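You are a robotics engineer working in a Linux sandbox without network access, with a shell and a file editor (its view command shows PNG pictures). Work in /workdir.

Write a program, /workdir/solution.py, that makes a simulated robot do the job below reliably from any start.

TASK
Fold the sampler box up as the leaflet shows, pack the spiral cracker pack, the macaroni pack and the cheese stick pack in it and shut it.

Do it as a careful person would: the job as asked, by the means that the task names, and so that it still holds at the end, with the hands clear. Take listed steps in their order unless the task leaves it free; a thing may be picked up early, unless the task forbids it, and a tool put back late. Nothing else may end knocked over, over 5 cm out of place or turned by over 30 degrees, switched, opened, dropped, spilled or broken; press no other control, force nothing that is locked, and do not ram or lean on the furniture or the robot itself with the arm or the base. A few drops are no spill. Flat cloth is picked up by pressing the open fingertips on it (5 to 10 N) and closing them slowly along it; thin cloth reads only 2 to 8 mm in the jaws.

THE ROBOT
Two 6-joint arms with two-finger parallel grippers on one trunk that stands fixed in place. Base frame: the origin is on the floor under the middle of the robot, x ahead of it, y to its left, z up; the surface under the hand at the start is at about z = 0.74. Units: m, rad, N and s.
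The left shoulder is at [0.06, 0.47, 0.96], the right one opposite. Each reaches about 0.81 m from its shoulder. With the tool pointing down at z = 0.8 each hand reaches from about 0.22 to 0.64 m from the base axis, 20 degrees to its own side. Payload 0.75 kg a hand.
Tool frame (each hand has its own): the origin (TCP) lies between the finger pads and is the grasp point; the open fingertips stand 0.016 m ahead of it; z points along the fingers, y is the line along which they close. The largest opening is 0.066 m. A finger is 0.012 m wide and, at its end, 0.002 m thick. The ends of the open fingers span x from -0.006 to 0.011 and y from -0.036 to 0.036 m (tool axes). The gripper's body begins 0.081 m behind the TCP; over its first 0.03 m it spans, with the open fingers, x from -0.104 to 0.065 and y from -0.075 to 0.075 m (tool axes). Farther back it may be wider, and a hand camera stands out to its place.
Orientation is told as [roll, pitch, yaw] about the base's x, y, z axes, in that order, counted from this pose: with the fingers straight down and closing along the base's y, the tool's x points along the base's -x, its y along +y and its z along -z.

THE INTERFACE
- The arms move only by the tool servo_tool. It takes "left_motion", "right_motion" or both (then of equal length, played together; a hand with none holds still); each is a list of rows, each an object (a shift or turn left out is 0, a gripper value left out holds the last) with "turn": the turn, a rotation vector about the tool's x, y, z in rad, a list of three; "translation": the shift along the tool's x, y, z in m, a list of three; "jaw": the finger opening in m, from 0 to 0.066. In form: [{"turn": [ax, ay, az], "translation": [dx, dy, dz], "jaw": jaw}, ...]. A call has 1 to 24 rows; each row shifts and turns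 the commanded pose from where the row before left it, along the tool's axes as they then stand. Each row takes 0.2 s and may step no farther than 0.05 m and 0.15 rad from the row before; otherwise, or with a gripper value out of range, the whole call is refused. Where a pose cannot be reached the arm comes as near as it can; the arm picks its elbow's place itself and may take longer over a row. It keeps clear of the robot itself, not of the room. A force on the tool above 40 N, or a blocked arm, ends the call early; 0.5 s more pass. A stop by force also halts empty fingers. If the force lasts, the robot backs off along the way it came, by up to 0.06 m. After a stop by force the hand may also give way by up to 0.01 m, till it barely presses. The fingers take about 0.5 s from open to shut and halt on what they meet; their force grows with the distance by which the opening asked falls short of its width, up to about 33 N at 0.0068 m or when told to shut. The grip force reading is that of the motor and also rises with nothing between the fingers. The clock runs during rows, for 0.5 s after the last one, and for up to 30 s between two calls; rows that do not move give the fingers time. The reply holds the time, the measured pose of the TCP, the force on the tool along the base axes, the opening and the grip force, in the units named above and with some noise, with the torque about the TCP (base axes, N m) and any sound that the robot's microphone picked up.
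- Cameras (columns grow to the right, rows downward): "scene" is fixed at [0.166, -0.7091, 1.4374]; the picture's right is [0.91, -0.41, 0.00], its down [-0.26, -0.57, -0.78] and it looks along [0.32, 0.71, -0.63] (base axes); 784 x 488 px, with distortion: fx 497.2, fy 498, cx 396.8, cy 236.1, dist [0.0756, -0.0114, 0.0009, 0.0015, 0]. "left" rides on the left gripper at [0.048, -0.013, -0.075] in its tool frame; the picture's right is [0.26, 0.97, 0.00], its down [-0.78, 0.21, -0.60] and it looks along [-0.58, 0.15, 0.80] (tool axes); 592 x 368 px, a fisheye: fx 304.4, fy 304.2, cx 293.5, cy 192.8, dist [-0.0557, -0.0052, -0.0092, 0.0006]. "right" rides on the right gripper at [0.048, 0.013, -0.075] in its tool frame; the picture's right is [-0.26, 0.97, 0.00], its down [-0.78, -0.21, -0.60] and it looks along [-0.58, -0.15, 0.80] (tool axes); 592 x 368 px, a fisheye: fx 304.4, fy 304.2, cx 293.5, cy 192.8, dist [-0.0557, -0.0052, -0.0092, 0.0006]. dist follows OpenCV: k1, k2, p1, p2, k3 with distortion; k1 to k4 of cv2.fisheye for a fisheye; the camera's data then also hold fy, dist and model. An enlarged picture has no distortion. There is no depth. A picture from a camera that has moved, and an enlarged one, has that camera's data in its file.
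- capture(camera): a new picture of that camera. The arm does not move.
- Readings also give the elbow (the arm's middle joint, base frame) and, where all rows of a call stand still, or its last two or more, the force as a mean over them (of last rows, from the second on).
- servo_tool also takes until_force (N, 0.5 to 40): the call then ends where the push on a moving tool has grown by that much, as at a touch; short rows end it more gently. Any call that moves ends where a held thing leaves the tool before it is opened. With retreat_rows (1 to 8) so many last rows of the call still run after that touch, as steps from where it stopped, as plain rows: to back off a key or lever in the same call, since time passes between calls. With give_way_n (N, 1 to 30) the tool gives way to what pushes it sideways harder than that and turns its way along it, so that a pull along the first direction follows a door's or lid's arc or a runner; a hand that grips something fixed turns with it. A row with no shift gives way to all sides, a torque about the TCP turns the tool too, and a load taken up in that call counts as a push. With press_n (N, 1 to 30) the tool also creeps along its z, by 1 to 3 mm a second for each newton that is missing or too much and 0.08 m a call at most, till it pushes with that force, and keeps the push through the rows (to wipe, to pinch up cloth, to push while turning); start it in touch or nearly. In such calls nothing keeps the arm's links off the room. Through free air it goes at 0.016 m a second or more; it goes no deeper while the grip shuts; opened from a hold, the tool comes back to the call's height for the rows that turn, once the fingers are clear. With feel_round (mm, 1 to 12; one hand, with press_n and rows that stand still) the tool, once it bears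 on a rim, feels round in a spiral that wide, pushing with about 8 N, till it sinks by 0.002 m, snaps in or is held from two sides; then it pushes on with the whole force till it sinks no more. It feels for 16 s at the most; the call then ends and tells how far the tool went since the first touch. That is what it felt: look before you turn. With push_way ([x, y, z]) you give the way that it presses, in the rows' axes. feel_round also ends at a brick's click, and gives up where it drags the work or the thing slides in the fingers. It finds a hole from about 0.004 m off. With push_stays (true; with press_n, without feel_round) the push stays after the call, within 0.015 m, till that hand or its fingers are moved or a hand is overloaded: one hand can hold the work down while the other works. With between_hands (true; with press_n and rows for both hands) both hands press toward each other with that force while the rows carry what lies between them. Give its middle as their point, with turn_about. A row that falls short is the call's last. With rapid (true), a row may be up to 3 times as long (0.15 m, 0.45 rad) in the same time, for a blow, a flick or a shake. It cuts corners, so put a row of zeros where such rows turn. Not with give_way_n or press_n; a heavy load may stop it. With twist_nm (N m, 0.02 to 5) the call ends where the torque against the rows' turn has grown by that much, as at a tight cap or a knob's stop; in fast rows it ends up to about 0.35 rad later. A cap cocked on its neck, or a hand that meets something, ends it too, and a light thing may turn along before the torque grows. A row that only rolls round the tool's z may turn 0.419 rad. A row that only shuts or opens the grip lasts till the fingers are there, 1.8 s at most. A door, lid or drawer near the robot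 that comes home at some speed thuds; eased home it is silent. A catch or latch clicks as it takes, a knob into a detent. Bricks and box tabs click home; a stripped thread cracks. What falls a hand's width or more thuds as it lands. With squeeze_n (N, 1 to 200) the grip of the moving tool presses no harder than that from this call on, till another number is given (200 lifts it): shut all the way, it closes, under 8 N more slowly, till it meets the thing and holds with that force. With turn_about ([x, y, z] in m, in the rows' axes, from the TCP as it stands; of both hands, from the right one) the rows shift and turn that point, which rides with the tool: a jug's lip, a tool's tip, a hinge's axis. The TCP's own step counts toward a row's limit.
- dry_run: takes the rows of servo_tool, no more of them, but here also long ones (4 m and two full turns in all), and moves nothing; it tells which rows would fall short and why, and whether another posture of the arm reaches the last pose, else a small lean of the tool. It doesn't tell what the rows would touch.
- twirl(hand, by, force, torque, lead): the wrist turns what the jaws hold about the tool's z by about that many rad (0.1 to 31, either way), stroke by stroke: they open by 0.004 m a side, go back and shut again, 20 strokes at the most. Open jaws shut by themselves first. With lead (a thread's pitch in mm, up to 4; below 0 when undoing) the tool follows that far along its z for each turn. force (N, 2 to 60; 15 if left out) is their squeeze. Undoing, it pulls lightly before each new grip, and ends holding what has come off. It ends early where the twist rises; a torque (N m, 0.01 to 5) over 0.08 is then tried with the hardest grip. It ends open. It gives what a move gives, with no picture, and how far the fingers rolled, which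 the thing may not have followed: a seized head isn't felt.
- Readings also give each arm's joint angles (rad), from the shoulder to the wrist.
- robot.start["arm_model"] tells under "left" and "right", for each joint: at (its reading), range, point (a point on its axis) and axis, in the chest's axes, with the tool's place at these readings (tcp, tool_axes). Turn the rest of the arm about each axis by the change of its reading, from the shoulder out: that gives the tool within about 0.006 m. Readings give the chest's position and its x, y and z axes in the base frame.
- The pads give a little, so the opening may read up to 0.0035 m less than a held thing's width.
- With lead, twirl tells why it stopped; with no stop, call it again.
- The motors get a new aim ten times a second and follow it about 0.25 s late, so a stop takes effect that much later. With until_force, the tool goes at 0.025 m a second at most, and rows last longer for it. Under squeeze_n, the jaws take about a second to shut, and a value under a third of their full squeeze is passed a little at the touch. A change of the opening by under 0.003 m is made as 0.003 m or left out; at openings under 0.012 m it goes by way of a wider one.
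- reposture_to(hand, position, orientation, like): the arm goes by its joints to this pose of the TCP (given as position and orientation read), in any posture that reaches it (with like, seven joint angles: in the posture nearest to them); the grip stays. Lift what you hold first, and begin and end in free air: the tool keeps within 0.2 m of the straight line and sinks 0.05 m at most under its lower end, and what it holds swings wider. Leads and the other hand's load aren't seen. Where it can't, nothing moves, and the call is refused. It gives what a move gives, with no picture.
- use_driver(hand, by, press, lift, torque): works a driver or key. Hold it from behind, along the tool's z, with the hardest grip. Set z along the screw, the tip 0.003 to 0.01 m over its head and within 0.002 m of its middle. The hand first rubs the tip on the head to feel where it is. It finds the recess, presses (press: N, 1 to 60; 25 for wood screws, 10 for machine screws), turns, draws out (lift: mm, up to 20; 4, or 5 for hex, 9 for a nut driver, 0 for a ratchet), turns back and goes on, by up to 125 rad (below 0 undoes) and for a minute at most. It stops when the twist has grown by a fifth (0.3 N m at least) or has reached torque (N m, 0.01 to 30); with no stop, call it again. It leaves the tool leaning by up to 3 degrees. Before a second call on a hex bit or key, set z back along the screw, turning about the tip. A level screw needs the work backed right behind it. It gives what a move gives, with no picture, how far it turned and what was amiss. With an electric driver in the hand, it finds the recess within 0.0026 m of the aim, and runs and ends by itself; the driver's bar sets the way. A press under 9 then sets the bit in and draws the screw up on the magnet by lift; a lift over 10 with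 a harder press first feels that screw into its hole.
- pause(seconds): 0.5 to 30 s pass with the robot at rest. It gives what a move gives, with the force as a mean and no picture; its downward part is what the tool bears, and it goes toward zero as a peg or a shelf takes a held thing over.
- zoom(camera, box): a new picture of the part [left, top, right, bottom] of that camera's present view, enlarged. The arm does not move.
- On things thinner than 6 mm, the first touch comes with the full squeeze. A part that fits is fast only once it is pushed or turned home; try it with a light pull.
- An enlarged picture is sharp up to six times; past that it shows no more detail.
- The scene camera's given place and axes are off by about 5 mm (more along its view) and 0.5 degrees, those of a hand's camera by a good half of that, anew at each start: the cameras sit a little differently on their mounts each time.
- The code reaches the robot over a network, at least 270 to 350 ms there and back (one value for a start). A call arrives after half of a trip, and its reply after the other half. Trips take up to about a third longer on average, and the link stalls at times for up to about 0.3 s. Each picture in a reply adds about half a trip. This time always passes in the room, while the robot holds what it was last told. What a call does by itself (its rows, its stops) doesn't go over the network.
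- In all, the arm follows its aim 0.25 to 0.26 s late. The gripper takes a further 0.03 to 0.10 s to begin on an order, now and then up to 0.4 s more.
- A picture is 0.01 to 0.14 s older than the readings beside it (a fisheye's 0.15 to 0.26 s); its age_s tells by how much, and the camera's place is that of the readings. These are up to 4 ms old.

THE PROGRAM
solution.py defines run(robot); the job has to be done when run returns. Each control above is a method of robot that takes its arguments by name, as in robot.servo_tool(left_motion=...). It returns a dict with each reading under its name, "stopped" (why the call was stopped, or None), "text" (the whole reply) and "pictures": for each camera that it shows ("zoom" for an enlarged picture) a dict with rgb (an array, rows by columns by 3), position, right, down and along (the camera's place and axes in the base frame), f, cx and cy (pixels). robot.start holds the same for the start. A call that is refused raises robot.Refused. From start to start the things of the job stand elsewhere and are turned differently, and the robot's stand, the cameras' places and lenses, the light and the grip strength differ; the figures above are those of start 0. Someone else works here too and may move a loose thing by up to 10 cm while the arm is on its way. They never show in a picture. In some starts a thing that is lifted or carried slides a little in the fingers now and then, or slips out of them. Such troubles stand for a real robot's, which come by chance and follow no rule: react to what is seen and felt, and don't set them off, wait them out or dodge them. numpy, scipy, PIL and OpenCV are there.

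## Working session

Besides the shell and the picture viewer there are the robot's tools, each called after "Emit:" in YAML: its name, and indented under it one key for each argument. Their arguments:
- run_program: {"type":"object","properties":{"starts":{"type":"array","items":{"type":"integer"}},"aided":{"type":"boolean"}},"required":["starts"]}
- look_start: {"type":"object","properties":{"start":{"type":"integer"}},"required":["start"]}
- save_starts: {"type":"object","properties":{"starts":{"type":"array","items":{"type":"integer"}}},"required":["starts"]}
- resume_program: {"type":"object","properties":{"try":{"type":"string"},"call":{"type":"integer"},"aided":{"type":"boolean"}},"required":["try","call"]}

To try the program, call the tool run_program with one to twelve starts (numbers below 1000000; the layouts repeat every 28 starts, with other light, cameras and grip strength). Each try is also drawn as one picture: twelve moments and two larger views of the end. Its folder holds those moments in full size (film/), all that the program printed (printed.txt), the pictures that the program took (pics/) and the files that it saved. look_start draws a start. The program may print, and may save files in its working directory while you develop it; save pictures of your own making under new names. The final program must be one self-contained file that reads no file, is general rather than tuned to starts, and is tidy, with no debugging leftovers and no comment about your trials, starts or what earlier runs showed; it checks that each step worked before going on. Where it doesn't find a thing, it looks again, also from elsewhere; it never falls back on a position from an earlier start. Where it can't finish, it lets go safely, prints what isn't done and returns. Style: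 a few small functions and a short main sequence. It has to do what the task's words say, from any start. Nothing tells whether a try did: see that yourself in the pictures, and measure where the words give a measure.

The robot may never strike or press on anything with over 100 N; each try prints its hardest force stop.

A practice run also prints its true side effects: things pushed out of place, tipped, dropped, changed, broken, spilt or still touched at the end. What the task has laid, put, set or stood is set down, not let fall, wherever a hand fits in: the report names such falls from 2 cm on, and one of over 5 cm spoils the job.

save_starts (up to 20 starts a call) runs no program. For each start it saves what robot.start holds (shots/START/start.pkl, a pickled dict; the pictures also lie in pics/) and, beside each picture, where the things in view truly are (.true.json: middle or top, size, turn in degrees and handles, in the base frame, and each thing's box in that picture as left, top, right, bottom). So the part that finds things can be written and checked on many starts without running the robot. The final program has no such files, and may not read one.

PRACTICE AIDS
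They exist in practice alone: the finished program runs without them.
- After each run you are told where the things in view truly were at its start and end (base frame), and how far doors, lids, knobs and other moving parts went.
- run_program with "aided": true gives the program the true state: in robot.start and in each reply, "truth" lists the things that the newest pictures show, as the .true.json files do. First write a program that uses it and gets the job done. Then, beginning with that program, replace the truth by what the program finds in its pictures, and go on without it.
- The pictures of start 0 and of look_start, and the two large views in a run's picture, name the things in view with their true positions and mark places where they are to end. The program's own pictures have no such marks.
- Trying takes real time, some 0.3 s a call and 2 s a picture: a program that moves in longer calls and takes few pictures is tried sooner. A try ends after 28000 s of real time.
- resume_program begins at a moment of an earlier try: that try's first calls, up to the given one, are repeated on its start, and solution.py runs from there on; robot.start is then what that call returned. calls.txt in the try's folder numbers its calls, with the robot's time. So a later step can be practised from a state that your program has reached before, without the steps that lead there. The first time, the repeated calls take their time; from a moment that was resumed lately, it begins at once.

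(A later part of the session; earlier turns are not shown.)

Emit:
run_program:
  starts: [232,233,234,235,236,237,238,239,240,241,242,243]
  aided: true

```text
start 232: the program ran to its end; ended at 1248 s after 552 calls; force stops 0; side effects: none; picture: runs/084_start232/film.png
truly, at the start (base frame, m): sampler box middle [0.348, 0.094, 0.741], turned 167.0 degrees; spiral cracker pack middle [0.516, 0.351, 0.754], turned -19.0 degrees; sampler box inside top [0.347, 0.093, 0.743], turned 167.0 degrees; macaroni pack middle [0.402, 0.356, 0.754], turned 22.0 degrees; cheese stick pack middle [0.45, -0.382, 0.754], turned -127.0 degrees; sampler box back wall middle [0.324, -0.01, 0.741], turned to -0.0 degrees (shut 90.0, open 0.0); sampler box lid middle [0.301, -0.11, 0.741], turned to -0.0 degrees (shut 90.0, open 0.0); sampler box inner wall middle [0.384, 0.255, 0.741], turned to -0.0 degrees (shut 90.0, open 0.0); sampler box left back ear middle [0.433, -0.035, 0.741], turned to 0.0 degrees (shut 90.0, open 0.0); sampler box wall top middle [0.378, 0.227, 0.741], turned to -0.0 degrees (shut 90.0, open 0.0); sampler box left lid wing middle [0.399, -0.135, 0.741], turned to 0.0 degrees (shut 90.0, open 0.0); sampler box left front ear middle [0.481, 0.174, 0.741], turned to -0.0 degrees (shut 90.0, open 0.0); sampler box front wall middle [0.372, 0.199, 0.741], turned to -0.0 degrees (shut 90.0, open 0.0); sampler box right back ear middle [0.215, 0.015, 0.741], turned to 0.0 degrees (shut 90.0, open 0.0); sampler box right lid wing middle [0.201, -0.09, 0.741], turned to 0.0 degrees (shut 90.0, open 0.0); sampler box leaflet middle [0.592, 0.057, 0.89], turned -91.0 degrees
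truly, at the end (base frame, m): sampler box inside top [0.394, 0.021, 0.743], turned 178.0 degrees; sampler box wall top middle [0.396, 0.101, 0.792], turned to 92.4 degrees (shut 90.0, open 0.0); sampler box front wall middle [0.396, 0.104, 0.767], turned to 89.5 degrees (shut 90.0, open 0.0); sampler box inner wall middle [0.396, 0.097, 0.767], turned to 86.8 degrees (shut 90.0, open 0.0); sampler box lid flap middle [0.395, 0.093, 0.772], turned to 87.3 degrees (shut 90.0, open 0.0); sampler box back wall middle [0.391, -0.06, 0.767], turned to 87.5 degrees (shut 90.0, open 0.0)
truly, parts that move: sampler box back wall turns from 90 (shut) to 0 (open) degrees: -0 at the start, -5.4 to 90.6 on the way, 87.5 at the end; sampler box lid turns from 90 (shut) to 0 (open) degrees: -0 at the start, -1.1 to 92.4 on the way, 92.4 at the end; sampler box inner wall turns from 90 (shut) to 0 (open) degrees: -0 at the start, -0 to 133.9 on the way, 86.8 at the end; sampler box left back ear turns from 90 (shut) to 0 (open) degrees: 0 at the start, -78.8 to 158.4 on the way, 93.6 at the end; sampler box wall top turns from 90 (shut) to 0 (open) degrees: -0 at the start, -0.4 to 95 on the way, 92.4 at the end; sampler box left lid wing turns from 90 (shut) to 0 (open) degrees: 0 at the start, 0 to 172 on the way, 97 at the end; sampler box left front ear turns from 90 (shut) to 0 (open) degrees: -0 at the start, -78.8 to 158.2 on the way, 89.6 at the end; sampler box front wall turns from 90 (shut) to 0 (open) degrees: -0 at the start, -7.2 to 90.7 on the way, 89.5 at the end
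done

start 233: the program ran to its end; ended at 1224 s after 553 calls; force stops 0; side effects: none; picture: runs/084_start233/film.png
truly, at the start (base frame, m): sampler box middle [0.387, 0.097, 0.741], turned 165.0 degrees; spiral cracker pack middle [0.551, 0.375, 0.754], turned -70.0 degrees; sampler box inside top [0.387, 0.095, 0.743], turned 165.0 degrees; macaroni pack middle [0.376, 0.387, 0.754], turned -83.0 degrees; cheese stick pack middle [0.485, -0.405, 0.754], turned 74.0 degrees; sampler box lid middle [0.333, -0.105, 0.741], turned to 0.0 degrees (shut 90.0, open 0.0); sampler box back wall middle [0.359, -0.007, 0.741], turned to -0.0 degrees (shut 90.0, open 0.0); sampler box left lid wing middle [0.43, -0.135, 0.741], turned to 0.0 degrees (shut 90.0, open 0.0); sampler box right lid wing middle [0.234, -0.082, 0.741], turned to 0.0 degrees (shut 90.0, open 0.0); sampler box left back ear middle [0.468, -0.035, 0.741], turned to 0.0 degrees (shut 90.0, open 0.0); sampler box lid flap middle [0.308, -0.199, 0.741], turned to 0.0 degrees (shut 90.0, open 0.0); sampler box right back ear middle [0.251, 0.023, 0.741], turned to 0.0 degrees (shut 90.0, open 0.0); sampler box leaflet middle [0.634, 0.015, 0.89], turned -94.0 degrees; sampler box left side middle [0.495, 0.068, 0.741], turned to -0.0 degrees (shut 90.0, open 0.0); sampler box right front ear middle [0.307, 0.23, 0.741], turned to -0.0 degrees (shut 90.0, open 0.0); sampler box right side middle [0.279, 0.126, 0.741], turned to -0.0 degrees (shut 90.0, open 0.0)
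truly, at the end (base frame, m): sampler box middle [0.409, 0.024, 0.741], turned 178.0 degrees; sampler box inside top [0.409, 0.022, 0.743], turned 178.0 degrees; sampler box wall top middle [0.412, 0.103, 0.792], turned to 92.2 degrees (shut 90.0, open 0.0); sampler box front wall middle [0.412, 0.106, 0.767], turned to 89.5 degrees (shut 90.0, open 0.0); sampler box lid flap middle [0.412, 0.094, 0.775], turned to 88.3 degrees (shut 90.0, open 0.0); sampler box inner wall middle [0.412, 0.099, 0.767], turned to 87.0 degrees (shut 90.0, open 0.0)
truly, parts that move: sampler box lid turns from 90 (shut) to 0 (open) degrees: 0 at the start, -1.4 to 91.2 on the way, 91.2 at the end; sampler box back wall turns from 90 (shut) to 0 (open) degrees: -0 at the start, -5.9 to 90.6 on the way, 87.5 at the end; sampler box left lid wing turns from 90 (shut) to 0 (open) degrees: 0 at the start, 0 to 172 on the way, 96.9 at the end; sampler box right lid wing turns from 90 (shut) to 0 (open) degrees: 0 at the start, 0 to 172 on the way, 96.6 at the end; sampler box left back ear turns from 90 (shut) to 0 (open) degrees: 0 at the start, -78.2 to 159.5 on the way, 94.1 at the end; sampler box lid flap turns from 90 (shut) to 0 (open) degrees: 0 at the start, 0 to 109.5 on the way, 88.3 at the end; sampler box right back ear turns from 90 (shut) to 0 (open) degrees: 0 at the start, -73.7 to 158.1 on the way, 90.5 at the end; sampler box left side turns from 90 (shut) to 0 (open) degrees: -0 at the start, -0 to 160.8 on the way, 91.5 at the end
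done

start 234: the program ran to its end; ended at 1462 s after 663 calls; force stops 2, the hardest at 41 N; side effects: spiral cracker pack was let fall 4 cm into its place; picture: runs/084_start234/film.png
truly, at the start (base frame, m): sampler box middle [0.435, 0.093, 0.741], turned -167.0 degrees; spiral cracker pack middle [0.624, 0.341, 0.754], turned -168.0 degrees; sampler box inside top [0.435, 0.091, 0.743], turned -167.0 degrees; macaroni pack middle [0.444, 0.378, 0.754], turned -162.0 degrees; cheese stick pack middle [0.38, -0.331, 0.754], turned 163.0 degrees; sampler box inner wall middle [0.398, 0.253, 0.741], turned to -0.0 degrees (shut 90.0, open 0.0); sampler box wall top middle [0.404, 0.225, 0.741], turned to -0.0 degrees (shut 90.0, open 0.0); sampler box front wall middle [0.411, 0.197, 0.741], turned to -0.0 degrees (shut 90.0, open 0.0); sampler box right front ear middle [0.301, 0.173, 0.741], turned to -0.0 degrees (shut 90.0, open 0.0); sampler box left front ear middle [0.52, 0.222, 0.741], turned to -0.0 degrees (shut 90.0, open 0.0); sampler box right back ear middle [0.349, -0.036, 0.741], turned to 0.0 degrees (shut 90.0, open 0.0); sampler box right side middle [0.325, 0.068, 0.741], turned to 0.0 degrees (shut 90.0, open 0.0); sampler box left side middle [0.544, 0.118, 0.741], turned to 0.0 degrees (shut 90.0, open 0.0); sampler box right lid wing middle [0.383, -0.137, 0.741], turned to 0.0 degrees (shut 90.0, open 0.0); sampler box back wall middle [0.458, -0.012, 0.741], turned to -0.0 degrees (shut 90.0, open 0.0); sampler box lid middle [0.481, -0.111, 0.741], turned to 0.0 degrees (shut 90.0, open 0.0)
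truly, at the end (base frame, m): sampler box middle [0.412, 0.041, 0.741], turned 180.0 degrees; spiral cracker pack middle [0.596, 0.334, 0.759], turned 103.0 degrees; sampler box inside top [0.412, 0.039, 0.743], turned 180.0 degrees; macaroni pack middle [0.444, 0.378, 0.754], turned -162.0 degrees; cheese stick pack middle [0.377, -0.414, 0.754], turned 162.0 degrees; sampler box lid flap middle [0.412, -0.256, 0.76], turned to 56.0 degrees (shut 90.0, open 0.0); sampler box wall top middle [0.412, 0.12, 0.792], turned to 93.0 degrees (shut 90.0, open 0.0); sampler box front wall middle [0.412, 0.123, 0.767], turned to 89.5 degrees (shut 90.0, open 0.0); sampler box inner wall middle [0.412, 0.116, 0.767], turned to 86.2 degrees (shut 90.0, open 0.0); sampler box right lid wing middle [0.332, -0.171, 0.762], turned to 96.7 degrees (shut 90.0, open 0.0); sampler box lid middle [0.412, -0.168, 0.742], turned to -0.3 degrees (shut 90.0, open 0.0); sampler box left lid wing middle [0.492, -0.171, 0.762], turned to 97.0 degrees (shut 90.0, open 0.0)
truly, parts that move: sampler box inner wall turns from 90 (shut) to 0 (open) degrees: -0 at the start, -0 to 126 on the way, 86.2 at the end; sampler box wall top turns from 90 (shut) to 0 (open) degrees: -0 at the start, -0.3 to 94.9 on the way, 93 at the end; sampler box front wall turns from 90 (shut) to 0 (open) degrees: -0 at the start, -7 to 90.6 on the way, 89.5 at the end; sampler box right front ear turns from 90 (shut) to 0 (open) degrees: -0 at the start, -73.3 to 154.5 on the way, 89.6 at the end; sampler box left front ear turns from 90 (shut) to 0 (open) degrees: -0 at the start, -78 to 157.8 on the way, 89.6 at the end; sampler box right back ear turns from 90 (shut) to 0 (open) degrees: 0 at the start, -73.2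 to 157.7 on the way, 93.2 at the end; sampler box right side turns from 90 (shut) to 0 (open) degrees: 0 at the start, 0 to 159.3 on the way, 89.7 at the end; sampler box left side turns from 90 (shut) to 0 (open) degrees: 0 at the start, 0 to 160.8 on the way, 91.4 at the end
stopped the spiral cracker pack cannot be found

start 235: the program ran to its end; ended at 1473 s after 653 calls; force stops 0; side effects: none; picture: runs/084_start235/film.png
truly, at the start (base frame, m): sampler box middle [0.332, 0.138, 0.741], turned 166.0 degrees; spiral cracker pack middle [0.491, 0.38, 0.754], turned -154.0 degrees; sampler box inside top [0.331, 0.136, 0.743], turned 166.0 degrees; macaroni pack middle [0.349, 0.496, 0.754], turned -29.0 degrees; cheese stick pack middle [0.324, -0.259, 0.754], turned -139.0 degrees; sampler box back wall middle [0.305, 0.034, 0.741], turned to -0.0 degrees (shut 90.0, open 0.0); sampler box lid middle [0.28, -0.065, 0.741], turned to -0.0 degrees (shut 90.0, open 0.0); sampler box right back ear middle [0.197, 0.062, 0.741], turned to 0.0 degrees (shut 90.0, open 0.0); sampler box right lid wing middle [0.181, -0.043, 0.741], turned to 0.0 degrees (shut 90.0, open 0.0); sampler box left back ear middle [0.414, 0.006, 0.741], turned to 0.0 degrees (shut 90.0, open 0.0); sampler box left lid wing middle [0.378, -0.094, 0.741], turned to 0.0 degrees (shut 90.0, open 0.0); sampler box right side middle [0.223, 0.165, 0.741], turned to -0.0 degrees (shut 90.0, open 0.0); sampler box left side middle [0.441, 0.11, 0.741], turned to -0.0 degrees (shut 90.0, open 0.0); sampler box lid flap middle [0.256, -0.159, 0.741], turned to 0.0 degrees (shut 90.0, open 0.0); sampler box leaflet middle [0.585, 0.047, 0.89], turned -91.0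 degrees; sampler box front wall middle [0.359, 0.242, 0.741], turned to -0.0 degrees (shut 90.0, open 0.0)
truly, at the end (base frame, m): sampler box middle [0.402, 0.02, 0.741], turned 177.0 degrees; sampler box inside top [0.402, 0.018, 0.743], turned 177.0 degrees; sampler box wall top middle [0.405, 0.098, 0.792], turned to 92.7 degrees (shut 90.0, open 0.0); sampler box front wall middle [0.406, 0.101, 0.767], turned to 89.5 degrees (shut 90.0, open 0.0); sampler box inner wall middle [0.405, 0.094, 0.767], turned to 86.5 degrees (shut 90.0, open 0.0); sampler box lid flap middle [0.405, 0.09, 0.77], turned to 86.9 degrees (shut 90.0, open 0.0)
truly, parts that move: sampler box back wall turns from 90 (shut) to 0 (open) degrees: -0 at the start, -6.8 to 90.6 on the way, 87.6 at the end; sampler box lid turns from 90 (shut) to 0 (open) degrees: -0 at the start, -1.5 to 92.8 on the way, 92.8 at the end; sampler box right back ear turns from 90 (shut) to 0 (open) degrees: 0 at the start, -75.8 to 156.3 on the way, 89.5 at the end; sampler box right lid wing turns from 90 (shut) to 0 (open) degrees: 0 at the start, 0 to 172 on the way, 96.6 at the end; sampler box left back ear turns from 90 (shut) to 0 (open) degrees: 0 at the start, -78.7 to 158.1 on the way, 93.3 at the end; sampler box left lid wing turns from 90 (shut) to 0 (open) degrees: 0 at the start, 0 to 172 on the way, 96.8 at the end; sampler box right side turns from 90 (shut) to 0 (open) degrees: -0 at the start, -0 to 160.1 on the way, 91.3 at the end; sampler box left side turns from 90 (shut) to 0 (open) degrees: -0 at the start, -0 to 161 on the way, 91.4 at the end
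done

start 236: the program ran to its end; ended at 1453 s after 655 calls; force stops 0; side effects: none; picture: runs/084_start236/film.png
truly, at the start (base frame, m): sampler box middle [0.395, 0.148, 0.741], turned -177.0 degrees; spiral cracker pack middle [0.578, 0.425, 0.754], turned -36.0 degrees; sampler box inside top [0.395, 0.146, 0.743], turned -177.0 degrees; macaroni pack middle [0.415, 0.44, 0.754], turned -98.0 degrees; cheese stick pack middle [0.515, -0.332, 0.754], turned 9.0 degrees; sampler box right lid wing middle [0.304, -0.069, 0.741], turned to 0.0 degrees (shut 90.0, open 0.0); sampler box lid middle [0.405, -0.061, 0.741], turned to 0.0 degrees (shut 90.0, open 0.0); sampler box inner wall middle [0.387, 0.312, 0.741], turned to -0.0 degrees (shut 90.0, open 0.0); sampler box back wall middle [0.4, 0.041, 0.741], turned to -0.0 degrees (shut 90.0, open 0.0); sampler box right back ear middle [0.288, 0.036, 0.741], turned to 0.0 degrees (shut 90.0, open 0.0); sampler box wall top middle [0.388, 0.284, 0.741], turned to -0.0 degrees (shut 90.0, open 0.0); sampler box lid flap middle [0.41, -0.158, 0.741], turned to 0.0 degrees (shut 90.0, open 0.0); sampler box front wall middle [0.39, 0.255, 0.741], turned to -0.0 degrees (shut 90.0, open 0.0); sampler box left lid wing middle [0.507, -0.059, 0.741], turned to 0.0 degrees (shut 90.0, open 0.0); sampler box left front ear middle [0.501, 0.261, 0.741], turned to -0.0 degrees (shut 90.0, open 0.0); sampler box leaflet middle [0.634, 0.006, 0.89], turned -92.0 degrees
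truly, at the end (base frame, m): sampler box inside top [0.403, 0.024, 0.743], turned 178.0 degrees; sampler box wall top middle [0.406, 0.104, 0.792], turned to 91.9 degrees (shut 90.0, open 0.0); sampler box front wall middle [0.406, 0.107, 0.767], turned to 89.5 degrees (shut 90.0, open 0.0); sampler box inner wall middle [0.406, 0.1, 0.767], turned to 87.3 degrees (shut 90.0, open 0.0); sampler box lid flap middle [0.406, 0.095, 0.771], turned to 87.1 degrees (shut 90.0, open 0.0); sampler box back wall middle [0.4, -0.057, 0.767], turned to 87.6 degrees (shut 90.0, open 0.0)
truly, parts that move: sampler box right lid wing turns from 90 (shut) to 0 (open) degrees: 0 at the start, 0 to 172 on the way, 97 at the end; sampler box lid turns from 90 (shut) to 0 (open) degrees: 0 at the start, -1.2 to 92.6 on the way, 92.6 at the end; sampler box inner wall turns from 90 (shut) to 0 (open) degrees: -0 at the start, -0 to 129.8 on the way, 87.3 at the end; sampler box back wall turns from 90 (shut) to 0 (open) degrees: -0 at the start, -5.5 to 90.6 on the way, 87.6 at the end; sampler box right back ear turns from 90 (shut) to 0 (open) degrees: 0 at the start, -75.8 to 156.2 on the way, 89.8 at the end; sampler box wall top turns from 90 (shut) to 0 (open) degrees: -0 at the start, -0.8 to 94.1 on the way, 91.9 at the end; sampler box lid flap turns from 90 (shut) to 0 (open) degrees: 0 at the start, 0 to 118.4 on the way, 87.1 at the end; sampler box front wall turns from 90 (shut) to 0 (open) degrees: -0 at the start, -4.2 to 90.7 on the way, 89.5 at the end
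done

start 237: the program ran to its end; ended at 1371 s after 618 calls; force stops 0; side effects: none; picture: runs/084_start237/film.png
truly, at the start (base frame, m): sampler box middle [0.411, 0.001, 0.741], turned -179.0 degrees; spiral cracker pack middle [0.624, 0.186, 0.754], turned 34.0 degrees; sampler box inside top [0.411, -0.001, 0.743], turned -179.0 degrees; macaroni pack middle [0.476, 0.299, 0.754], turned 73.0 degrees; cheese stick pack middle [0.37, -0.385, 0.754], turned -118.0 degrees; sampler box right back ear middle [0.301, -0.107, 0.741], turned to 0.0 degrees (shut 90.0, open 0.0); sampler box back wall middle [0.413, -0.106, 0.741], turned to -0.0 degrees (shut 90.0, open 0.0); sampler box right side middle [0.299, 0.0, 0.741], turned to 0.0 degrees (shut 90.0, open 0.0); sampler box right lid wing middle [0.312, -0.213, 0.741], turned to 0.0 degrees (shut 90.0, open 0.0); sampler box lid middle [0.414, -0.208, 0.741], turned to 0.0 degrees (shut 90.0, open 0.0); sampler box right front ear middle [0.298, 0.107, 0.741], turned to -0.0 degrees (shut 90.0, open 0.0); sampler box inner wall middle [0.409, 0.166, 0.741], turned to -0.0 degrees (shut 90.0, open 0.0); sampler box wall top middle [0.409, 0.137, 0.741], turned to -0.0 degrees (shut 90.0, open 0.0); sampler box front wall middle [0.41, 0.108, 0.741], turned to -0.0 degrees (shut 90.0, open 0.0); sampler box leaflet middle [0.641, -0.124, 0.89], turned -90.0 degrees; sampler box left back ear middle [0.525, -0.104, 0.741], turned to 0.0 degrees (shut 90.0, open 0.0)
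truly, at the end (base frame, m): sampler box inside top [0.415, 0.023, 0.743], turned -180.0 degrees; sampler box wall top middle [0.415, 0.103, 0.792], turned to 92.4 degrees (shut 90.0, open 0.0); sampler box front wall middle [0.415, 0.106, 0.767], turned to 89.5 degrees (shut 90.0, open 0.0); sampler box inner wall middle [0.415, 0.099, 0.767], turned to 86.8 degrees (shut 90.0, open 0.0); sampler box lid flap middle [0.415, 0.095, 0.766], turned to 85.2 degrees (shut 90.0, open 0.0)
truly, parts that move: sampler box right back ear turns from 90 (shut) to 0 (open) degrees: 0 at the start, -75.9 to 158.1 on the way, 89.5 at the end; sampler box back wall turns from 90 (shut) to 0 (open) degrees: -0 at the start, -7.5 to 90.6 on the way, 87.7 at the end; sampler box right side turns from 90 (shut) to 0 (open) degrees: 0 at the start, 0 to 160.1 on the way, 91.4 at the end; sampler box right lid wing turns from 90 (shut) to 0 (open) degrees: 0 at the start, 0 to 172 on the way, 96.7 at the end; sampler box lid turns from 90 (shut) to 0 (open) degrees: 0 at the start, -1.2 to 94.5 on the way, 94.5 at the end; sampler box right front ear turns from 90 (shut) to 0 (open) degrees: -0 at the start, -76 to 153.3 on the way, 89.6 at the end; sampler box inner wall turns from 90 (shut) to 0 (open) degrees: -0 at the start, -0 to 131.6 on the way, 86.8 at the end; sampler box wall top turns from 90 (shut) to 0 (open) degrees: -0 at the start, -0.5 to 95 on the way, 92.4 at the end
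done

start 238: the program ran to its end; ended at 1265 s after 584 calls; force stops 0; side effects: none; picture: runs/084_start238/film.png
truly, at the start (base frame, m): sampler box middle [0.433, 0.015, 0.741], turned 179.0 degrees; spiral cracker pack middle [0.594, 0.229, 0.754], turned -2.0 degrees; sampler box inside top [0.433, 0.014, 0.743], turned 179.0 degrees; macaroni pack middle [0.429, 0.326, 0.754], turned -68.0 degrees; cheese stick pack middle [0.544, -0.369, 0.754], turned -123.0 degrees; sampler box inner wall middle [0.437, 0.18, 0.741], turned to -0.0 degrees (shut 90.0, open 0.0); sampler box right front ear middle [0.324, 0.126, 0.741], turned to -0.0 degrees (shut 90.0, open 0.0); sampler box wall top middle [0.437, 0.151, 0.741], turned to -0.0 degrees (shut 90.0, open 0.0); sampler box front wall middle [0.436, 0.123, 0.741], turned to -0.0 degrees (shut 90.0, open 0.0); sampler box right side middle [0.321, 0.018, 0.741], turned to -0.0 degrees (shut 90.0, open 0.0); sampler box right back ear middle [0.318, -0.088, 0.741], turned to 0.0 degrees (shut 90.0, open 0.0); sampler box left front ear middle [0.548, 0.12, 0.741], turned to -0.0 degrees (shut 90.0, open 0.0); sampler box right lid wing middle [0.326, -0.194, 0.741], turned to 0.0 degrees (shut 90.0, open 0.0); sampler box back wall middle [0.43, -0.092, 0.741], turned to -0.0 degrees (shut 90.0, open 0.0); sampler box lid middle [0.428, -0.194, 0.741], turned to 0.0 degrees (shut 90.0, open 0.0); sampler box left side middle [0.545, 0.013, 0.741], turned to 0.0 degrees (shut 90.0, open 0.0)
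truly, at the end (base frame, m): sampler box middle [0.412, 0.025, 0.741], turned -179.0 degrees; sampler box inside top [0.412, 0.023, 0.743], turned -179.0 degrees; sampler box wall top middle [0.412, 0.104, 0.792], turned to 92.4 degrees (shut 90.0, open 0.0); sampler box front wall middle [0.412, 0.107, 0.767], turned to 89.5 degrees (shut 90.0, open 0.0); sampler box inner wall middle [0.412, 0.1, 0.767], turned to 86.8 degrees (shut 90.0, open 0.0); sampler box lid flap middle [0.412, 0.095, 0.766], turned to 85.4 degrees (shut 90.0, open 0.0)
truly, parts that move: sampler box inner wall turns from 90 (shut) to 0 (open) degrees: -0 at the start, -0 to 132.2 on the way, 86.8 at the end; sampler box right front ear turns from 90 (shut) to 0 (open) degrees: -0 at the start, -75.9 to 156 on the way, 89.6 at the end; sampler box wall top turns from 90 (shut) to 0 (open) degrees: -0 at the start, -0.4 to 94.5 on the way, 92.4 at the end; sampler box front wall turns from 90 (shut) to 0 (open) degrees: -0 at the start, -6.5 to 90.7 on the way, 89.5 at the end; sampler box right side turns from 90 (shut) to 0 (open) degrees: -0 at the start, -0 to 160.1 on the way, 91.4 at the end; sampler box right back ear turns from 90 (shut) to 0 (open) degrees: 0 at the start, -75.8 to 154.4 on the way, 89.5 at the end; sampler box left front ear turns from 90 (shut) to 0 (open) degrees: -0 at the start, -78.5 to 157.1 on the way, 89.6 at the end; sampler box right lid wing turns from 90 (shut) to 0 (open) degrees: 0 at the start, 0 to 172 on the way, 96.5 at the end
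done

start 239: the program ran to its end; ended at 1816 s after 803 calls; force stops 1, the hardest at 40 N; side effects: sampler lid is still touched; sampler crackers does not stay where it was left; sampler sticks does not stay where it was left; sampler does not stay where it was left; sampler macaronis does not stay where it was left; picture: runs/084_start239/film.png
truly, at the start (base frame, m): sampler box middle [0.47, 0.006, 0.741], turned 163.0 degrees; spiral cracker pack middle [0.634, 0.306, 0.754], turned 145.0 degrees; sampler box inside top [0.469, 0.004, 0.743], turned 163.0 degrees; macaroni pack middle [0.409, 0.263, 0.754], turned -73.0 degrees; cheese stick pack middle [0.499, -0.454, 0.754], turned -21.0 degrees; sampler box lid middle [0.41, -0.195, 0.741], turned to 0.0 degrees (shut 90.0, open 0.0); sampler box right lid wing middle [0.312, -0.169, 0.741], turned to 0.0 degrees (shut 90.0, open 0.0); sampler box right front ear middle [0.393, 0.141, 0.741], turned to -0.0 degrees (shut 90.0, open 0.0); sampler box back wall middle [0.439, -0.097, 0.741], turned to -0.0 degrees (shut 90.0, open 0.0); sampler box lid flap middle [0.382, -0.288, 0.741], turned to 0.0 degrees (shut 90.0, open 0.0); sampler box right back ear middle [0.332, -0.065, 0.741], turned to 0.0 degrees (shut 90.0, open 0.0); sampler box left lid wing middle [0.506, -0.227, 0.741], turned to 0.0 degrees (shut 90.0, open 0.0); sampler box inner wall middle [0.517, 0.163, 0.741], turned to -0.0 degrees (shut 90.0, open 0.0); sampler box wall top middle [0.509, 0.136, 0.741], turned to -0.0 degrees (shut 90.0, open 0.0); sampler box front wall middle [0.5, 0.108, 0.741], turned to -0.0 degrees (shut 90.0, open 0.0); sampler box right side middle [0.362, 0.038, 0.741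], turned to 0.0 degrees (shut 90.0, open 0.0)
truly, at the end (base frame, m): sampler box middle [0.433, 0.152, 0.779], turned 170.0 degrees; spiral cracker pack middle [0.5, 0.166, 0.784], turned -10.0 degrees; sampler box inside top [0.433, 0.152, 0.782], turned 170.0 degrees; macaroni pack middle [0.39, 0.186, 0.784], turned -10.0 degrees; cheese stick pack middle [0.441, 0.176, 0.784], turned 170.0 degrees; sampler box wall top middle [0.45, 0.244, 0.788], turned to 87.4 degrees (shut 90.0, open 0.0); sampler box lid flap middle [0.447, 0.229, 0.954], turned to 17.2 degrees (shut 90.0, open 0.0); sampler box lid middle [0.432, 0.145, 0.909], turned to 59.2 degrees (shut 90.0, open 0.0); sampler box inner wall middle [0.447, 0.229, 0.767], turned to 91.8 degrees (shut 90.0, open 0.0); sampler box front wall middle [0.448, 0.235, 0.764], turned to 89.4 degrees (shut 90.0, open 0.0); sampler box left lid wing middle [0.513, 0.144, 0.894], turned to 95.8 degrees (shut 90.0, open 0.0); sampler box right lid wing middle [0.35, 0.173, 0.894], turned to 79.3 degrees (shut 90.0, open 0.0); sampler box left side middle [0.519, 0.149, 0.802], turned to 91.5 degrees (shut 90.0, open 0.0); sampler box right side middle [0.349, 0.18, 0.802], turned to 88.7 degrees (shut 90.0, open 0.0); sampler box back wall middle [0.42, 0.081, 0.843], turned to 61.1 degrees (shut 90.0, open 0.0); sampler box right back ear middle [0.365, 0.109, 0.838], turned to 93.5 degrees (shut 90.0, open 0.0)
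truly, parts that move: sampler box lid turns from 90 (shut) to 0 (open) degrees: 0 at the start, -1.4 to 91.6 on the way, 59.2 at the end; sampler box right lid wing turns from 90 (shut) to 0 (open) degrees: 0 at the start, 0 to 172 on the way, 79.3 at the end; sampler box right front ear turns from 90 (shut) to 0 (open) degrees: -0 at the start, -75.4 to 157.2 on the way, 89.6 at the end; sampler box back wall turns from 90 (shut) to 0 (open) degrees: -0 at the start, -5 to 90.6 on the way, 61.1 at the end; sampler box lid flap turns from 90 (shut) to 0 (open) degrees: 0 at the start, -1.9 to 108 on the way, 17.2 at the end; sampler box right back ear turns from 90 (shut) to 0 (open) degrees: 0 at the start, -75.4 to 158.6 on the way, 93.5 at the end; sampler box left lid wing turns from 90 (shut) to 0 (open) degrees: 0 at the start, 0 to 172 on the way, 95.8 at the end; sampler box inner wall turns from 90 (shut) to 0 (open) degrees: -0 at the start, -0 to 132.5 on the way, 91.8 at the end
stopped the wings do not go into the box

start 240: the program ran to its end; ended at 1366 s after 627 calls; force stops 0; side effects: none; picture: runs/084_start240/film.png
truly, at the start (base frame, m): sampler box middle [0.346, -0.025, 0.741], turned 180.0 degrees; spiral cracker pack middle [0.519, 0.247, 0.754], turned 56.0 degrees; sampler box inside top [0.346, -0.027, 0.743], turned 180.0 degrees; macaroni pack middle [0.366, 0.296, 0.754], turned 24.0 degrees; cheese stick pack middle [0.546, -0.395, 0.754], turned -146.0 degrees; sampler box back wall middle [0.345, -0.132, 0.741], turned to -0.0 degrees (shut 90.0, open 0.0); sampler box right back ear middle [0.233, -0.131, 0.741], turned to 0.0 degrees (shut 90.0, open 0.0); sampler box wall top middle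 [0.347, 0.111, 0.741], turned to -0.0 degrees (shut 90.0, open 0.0); sampler box lid middle [0.345, -0.234, 0.741], turned to 0.0 degrees (shut 90.0, open 0.0); sampler box inner wall middle [0.348, 0.14, 0.741], turned to -0.0 degrees (shut 90.0, open 0.0); sampler box front wall middle [0.347, 0.082, 0.741], turned to -0.0 degrees (shut 90.0, open 0.0); sampler box leaflet middle [0.588, -0.098, 0.89], turned -92.0 degrees; sampler box right lid wing middle [0.243, -0.237, 0.741], turned to 0.0 degrees (shut 90.0, open 0.0); sampler box left back ear middle [0.457, -0.133, 0.741], turned to 0.0 degrees (shut 90.0, open 0.0); sampler box right front ear middle [0.235, 0.083, 0.741], turned to -0.0 degrees (shut 90.0, open 0.0); sampler box right side middle [0.234, -0.024, 0.741], turned to 0.0 degrees (shut 90.0, open 0.0)
truly, at the end (base frame, m): sampler box inside top [0.406, 0.025, 0.743], turned 180.0 degrees; sampler box wall top middle [0.406, 0.105, 0.792], turned to 92.4 degrees (shut 90.0, open 0.0); sampler box front wall middle [0.406, 0.108, 0.767], turned to 89.5 degrees (shut 90.0, open 0.0); sampler box inner wall middle [0.406, 0.101, 0.767], turned to 86.8 degrees (shut 90.0, open 0.0); sampler box lid flap middle [0.406, 0.097, 0.769], turned to 86.4 degrees (shut 90.0, open 0.0)
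truly, parts that move: sampler box back wall turns from 90 (shut) to 0 (open) degrees: -0 at the start, -6.1 to 90.6 on the way, 87.6 at the end; sampler box right back ear turns from 90 (shut) to 0 (open) degrees: 0 at the start, -76.1 to 159.4 on the way, 89.5 at the end; sampler box wall top turns from 90 (shut) to 0 (open) degrees: -0 at the start, -0.3 to 95 on the way, 92.4 at the end; sampler box lid turns from 90 (shut) to 0 (open) degrees: 0 at the start, -1.3 to 93.3 on the way, 93.3 at the end; sampler box inner wall turns from 90 (shut) to 0 (open) degrees: -0 at the start, -0 to 133 on the way, 86.8 at the end; sampler box front wall turns from 90 (shut) to 0 (open) degrees: -0 at the start, -7.3 to 90.6 on the way, 89.5 at the end; sampler box right lid wing turns from 90 (shut) to 0 (open) degrees: 0 at the start, 0 to 172 on the way, 96.5 at the end; sampler box left back ear turns from 90 (shut) to 0 (open) degrees: 0 at the start, -77.8 to 159 on the way, 93.9 at the end
done

start 241: the program ran to its end; ended at 1247 s after 562 calls; force stops 0; side effects: none; picture: runs/084_start241/film.png
truly, at the start (base frame, m): sampler box middle [0.46, 0.099, 0.741], turned 167.0 degrees; spiral cracker pack middle [0.603, 0.347, 0.754], turned 152.0 degrees; sampler box inside top [0.46, 0.097, 0.743], turned 167.0 degrees; macaroni pack middle [0.375, 0.441, 0.754], turned 17.0 degrees; cheese stick pack middle [0.397, -0.297, 0.754], turned 68.0 degrees; sampler box right front ear middle [0.375, 0.228, 0.741], turned to -0.0 degrees (shut 90.0, open 0.0); sampler box inner wall middle [0.497, 0.259, 0.741], turned to -0.0 degrees (shut 90.0, open 0.0); sampler box wall top middle [0.491, 0.232, 0.741], turned to -0.0 degrees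 (shut 90.0, open 0.0); sampler box front wall middle [0.484, 0.203, 0.741], turned to -0.0 degrees (shut 90.0, open 0.0); sampler box right side middle [0.351, 0.124, 0.741], turned to 0.0 degrees (shut 90.0, open 0.0); sampler box right back ear middle [0.328, 0.019, 0.741], turned to 0.0 degrees (shut 90.0, open 0.0); sampler box right lid wing middle [0.314, -0.086, 0.741], turned to 0.0 degrees (shut 90.0, open 0.0); sampler box left front ear middle [0.593, 0.179, 0.741], turned to -0.0 degrees (shut 90.0, open 0.0); sampler box back wall middle [0.437, -0.006, 0.741], turned to -0.0 degrees (shut 90.0, open 0.0); sampler box lid middle [0.414, -0.105, 0.741], turned to -0.0 degrees (shut 90.0, open 0.0); sampler box left side middle [0.57, 0.074, 0.741], turned to -0.0 degrees (shut 90.0, open 0.0)
truly, at the end (base frame, m): sampler box middle [0.394, 0.026, 0.741], turned -179.0 degrees; sampler box inside top [0.394, 0.025, 0.743], turned -179.0 degrees; sampler box wall top middle [0.393, 0.105, 0.792], turned to 92.0 degrees (shut 90.0, open 0.0); sampler box front wall middle [0.392, 0.108, 0.767], turned to 89.5 degrees (shut 90.0, open 0.0); sampler box inner wall middle [0.393, 0.101, 0.767], turned to 87.2 degrees (shut 90.0, open 0.0); sampler box lid flap middle [0.393, 0.097, 0.772], turned to 87.6 degrees (shut 90.0, open 0.0)
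truly, parts that move: sampler box right front ear turns from 90 (shut) to 0 (open) degrees: -0 at the start, -74.1 to 159 on the way, 89.6 at the end; sampler box inner wall turns from 90 (shut) to 0 (open) degrees: -0 at the start, -0 to 132.1 on the way, 87.2 at the end; sampler box wall top turns from 90 (shut) to 0 (open) degrees: -0 at the start, -0.4 to 94.2 on the way, 92 at the end; sampler box front wall turns from 90 (shut) to 0 (open) degrees: -0 at the start, -5.3 to 90.7 on the way, 89.5 at the end; sampler box right side turns from 90 (shut) to 0 (open) degrees: 0 at the start, 0 to 159.6 on the way, 91.3 at the end; sampler box right back ear turns from 90 (shut) to 0 (open) degrees: 0 at the start, -74 to 157.4 on the way, 90.6 at the end; sampler box right lid wing turns from 90 (shut) to 0 (open) degrees: 0 at the start, 0 to 172 on the way, 96.7 at the end; sampler box left front ear turns from 90 (shut) to 0 (open) degrees: -0 at the start, -78.9 to 157.1 on the way, 89.6 at the end
done

start 242: the program ran to its end; ended at 1256 s after 554 calls; force stops 0; side effects: none; picture: runs/084_start242/film.png
truly, at the start (base frame, m): sampler box middle [0.472, 0.084, 0.741], turned 156.0 degrees; spiral cracker pack middle [0.58, 0.353, 0.754], turned 163.0 degrees; sampler box inside top [0.472, 0.082, 0.743], turned 156.0 degrees; macaroni pack middle [0.474, 0.429, 0.754], turned 101.0 degrees; cheese stick pack middle [0.56, -0.4, 0.754], turned 91.0 degrees; sampler box right lid wing middle [0.294, -0.07, 0.741], turned to 0.0 degrees (shut 90.0, open 0.0); sampler box lid middle [0.388, -0.108, 0.741], turned to 0.0 degrees (shut 90.0, open 0.0); sampler box right back ear middle [0.327, 0.031, 0.741], turned to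 0.0 degrees (shut 90.0, open 0.0); sampler box back wall middle [0.429, -0.015, 0.741], turned to -0.0 degrees (shut 90.0, open 0.0); sampler box right front ear middle [0.413, 0.227, 0.741], turned to -0.0 degrees (shut 90.0, open 0.0); sampler box lid flap middle [0.349, -0.197, 0.741], turned to 0.0 degrees (shut 90.0, open 0.0); sampler box left lid wing middle [0.48, -0.152, 0.741], turned to 0.0 degrees (shut 90.0, open 0.0); sampler box right side middle [0.37, 0.129, 0.741], turned to 0.0 degrees (shut 90.0, open 0.0); sampler box left back ear middle [0.532, -0.059, 0.741], turned to 0.0 degrees (shut 90.0, open 0.0); sampler box wall top middle [0.527, 0.208, 0.741], turned to -0.0 degrees (shut 90.0, open 0.0); sampler box front wall middle [0.515, 0.182, 0.741], turned to -0.0 degrees (shut 90.0, open 0.0)
truly, at the end (base frame, m): sampler box inside top [0.414, 0.021, 0.743], turned 179.0 degrees; sampler box wall top middle [0.416, 0.101, 0.792], turned to 92.7 degrees (shut 90.0, open 0.0); sampler box front wall middle [0.416, 0.105, 0.767], turned to 89.5 degrees (shut 90.0, open 0.0); sampler box inner wall middle [0.416, 0.097, 0.767], turned to 86.5 degrees (shut 90.0, open 0.0); sampler box lid flap middle [0.416, 0.093, 0.772], turned to 87.4 degrees (shut 90.0, open 0.0)
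truly, parts that move: sampler box right lid wing turns from 90 (shut) to 0 (open) degrees: 0 at the start, 0 to 172 on the way, 96.6 at the end; sampler box lid turns from 90 (shut) to 0 (open) degrees: 0 at the start, -2.3 to 92.3 on the way, 92.3 at the end; sampler box right back ear turns from 90 (shut) to 0 (open) degrees: 0 at the start, -76.7 to 157.2 on the way, 89.8 at the end; sampler box back wall turns from 90 (shut) to 0 (open) degrees: -0 at the start, -5 to 90.6 on the way, 87.5 at the end; sampler box right front ear turns from 90 (shut) to 0 (open) degrees: -0 at the start, -76.7 to 156 on the way, 89.6 at the end; sampler box lid flap turns from 90 (shut) to 0 (open) degrees: 0 at the start, 0 to 113.4 on the way, 87.4 at the end; sampler box left lid wing turns from 90 (shut) to 0 (open) degrees: 0 at the start, 0 to 172 on the way, 96.8 at the end; sampler box right side turns from 90 (shut) to 0 (open) degrees: 0 at the start, 0 to 160.4 on the way, 91.4 at the end
done

start 243: the program ran to its end; ended at 1356 s after 606 calls; force stops 0; side effects: none; picture: runs/084_start243/film.png
truly, at the start (base frame, m): sampler box middle [0.447, 0.062, 0.741], turned 170.0 degrees; spiral cracker pack middle [0.648, 0.252, 0.754], turned 125.0 degrees; sampler box inside top [0.446, 0.06, 0.743], turned 170.0 degrees; macaroni pack middle [0.477, 0.414, 0.754], turned 103.0 degrees; cheese stick pack middle [0.435, -0.39, 0.754], turned 75.0 degrees; sampler box right back ear middle [0.317, -0.023, 0.741], turned to 0.0 degrees (shut 90.0, open 0.0); sampler box right lid wing middle [0.308, -0.129, 0.741], turned to 0.0 degrees (shut 90.0, open 0.0); sampler box back wall middle [0.427, -0.044, 0.741], turned to -0.0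 degrees (shut 90.0, open 0.0); sampler box lid middle [0.409, -0.144, 0.741], turned to 0.0 degrees (shut 90.0, open 0.0); sampler box right side middle [0.336, 0.082, 0.741], turned to 0.0 degrees (shut 90.0, open 0.0); sampler box lid flap middle [0.392, -0.24, 0.741], turned to 0.0 degrees (shut 90.0, open 0.0); sampler box left lid wing middle [0.509, -0.165, 0.741], turned to 0.0 degrees (shut 90.0, open 0.0); sampler box left back ear middle [0.538, -0.063, 0.741], turned to 0.0 degrees (shut 90.0, open 0.0); sampler box inner wall middle [0.476, 0.224, 0.741], turned to -0.0 degrees (shut 90.0, open 0.0); sampler box right front ear middle [0.356, 0.188, 0.741], turned to -0.0 degrees (shut 90.0, open 0.0); sampler box left side middle [0.557, 0.042, 0.741], turned to 0.0 degrees (shut 90.0, open 0.0)
truly, at the end (base frame, m): sampler box inside top [0.401, 0.022, 0.743], turned 178.0 degrees; sampler box wall top middle [0.404, 0.102, 0.792], turned to 91.8 degrees (shut 90.0, open 0.0); sampler box front wall middle [0.404, 0.105, 0.767], turned to 89.5 degrees (shut 90.0, open 0.0); sampler box lid flap middle [0.404, 0.093, 0.774], turned to 88.0 degrees (shut 90.0, open 0.0); sampler box inner wall middle [0.404, 0.098, 0.767], turned to 87.4 degrees (shut 90.0, open 0.0); sampler box back wall middle [0.398, -0.059, 0.767], turned to 87.5 degrees (shut 90.0, open 0.0)
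truly, parts that move: sampler box right back ear turns from 90 (shut) to 0 (open) degrees: 0 at the start, -73.9 to 158.2 on the way, 91.1 at the end; sampler box right lid wing turns from 90 (shut) to 0 (open) degrees: 0 at the start, 0 to 172 on the way, 96.7 at the end; sampler box back wall turns from 90 (shut) to 0 (open) degrees: -0 at the start, -3.8 to 90.6 on the way, 87.5 at the end; sampler box lid turns from 90 (shut) to 0 (open) degrees: 0 at the start, -1.4 to 91.5 on the way, 91.5 at the end; sampler box right side turns from 90 (shut) to 0 (open) degrees: 0 at the start, 0 to 159.5 on the way, 91.3 at the end; sampler box lid flap turns from 90 (shut) to 0 (open) degrees: 0 at the start, 0 to 116.3 on the way, 88 at the end; sampler box left lid wing turns from 90 (shut) to 0 (open) degrees: 0 at the start, 0 to 172 on the way, 96.8 at the end; sampler box left back ear turns from 90 (shut) to 0 (open) degrees: 0 at the start, -77.9 to 160 on the way, 94.3 at the end
done
```

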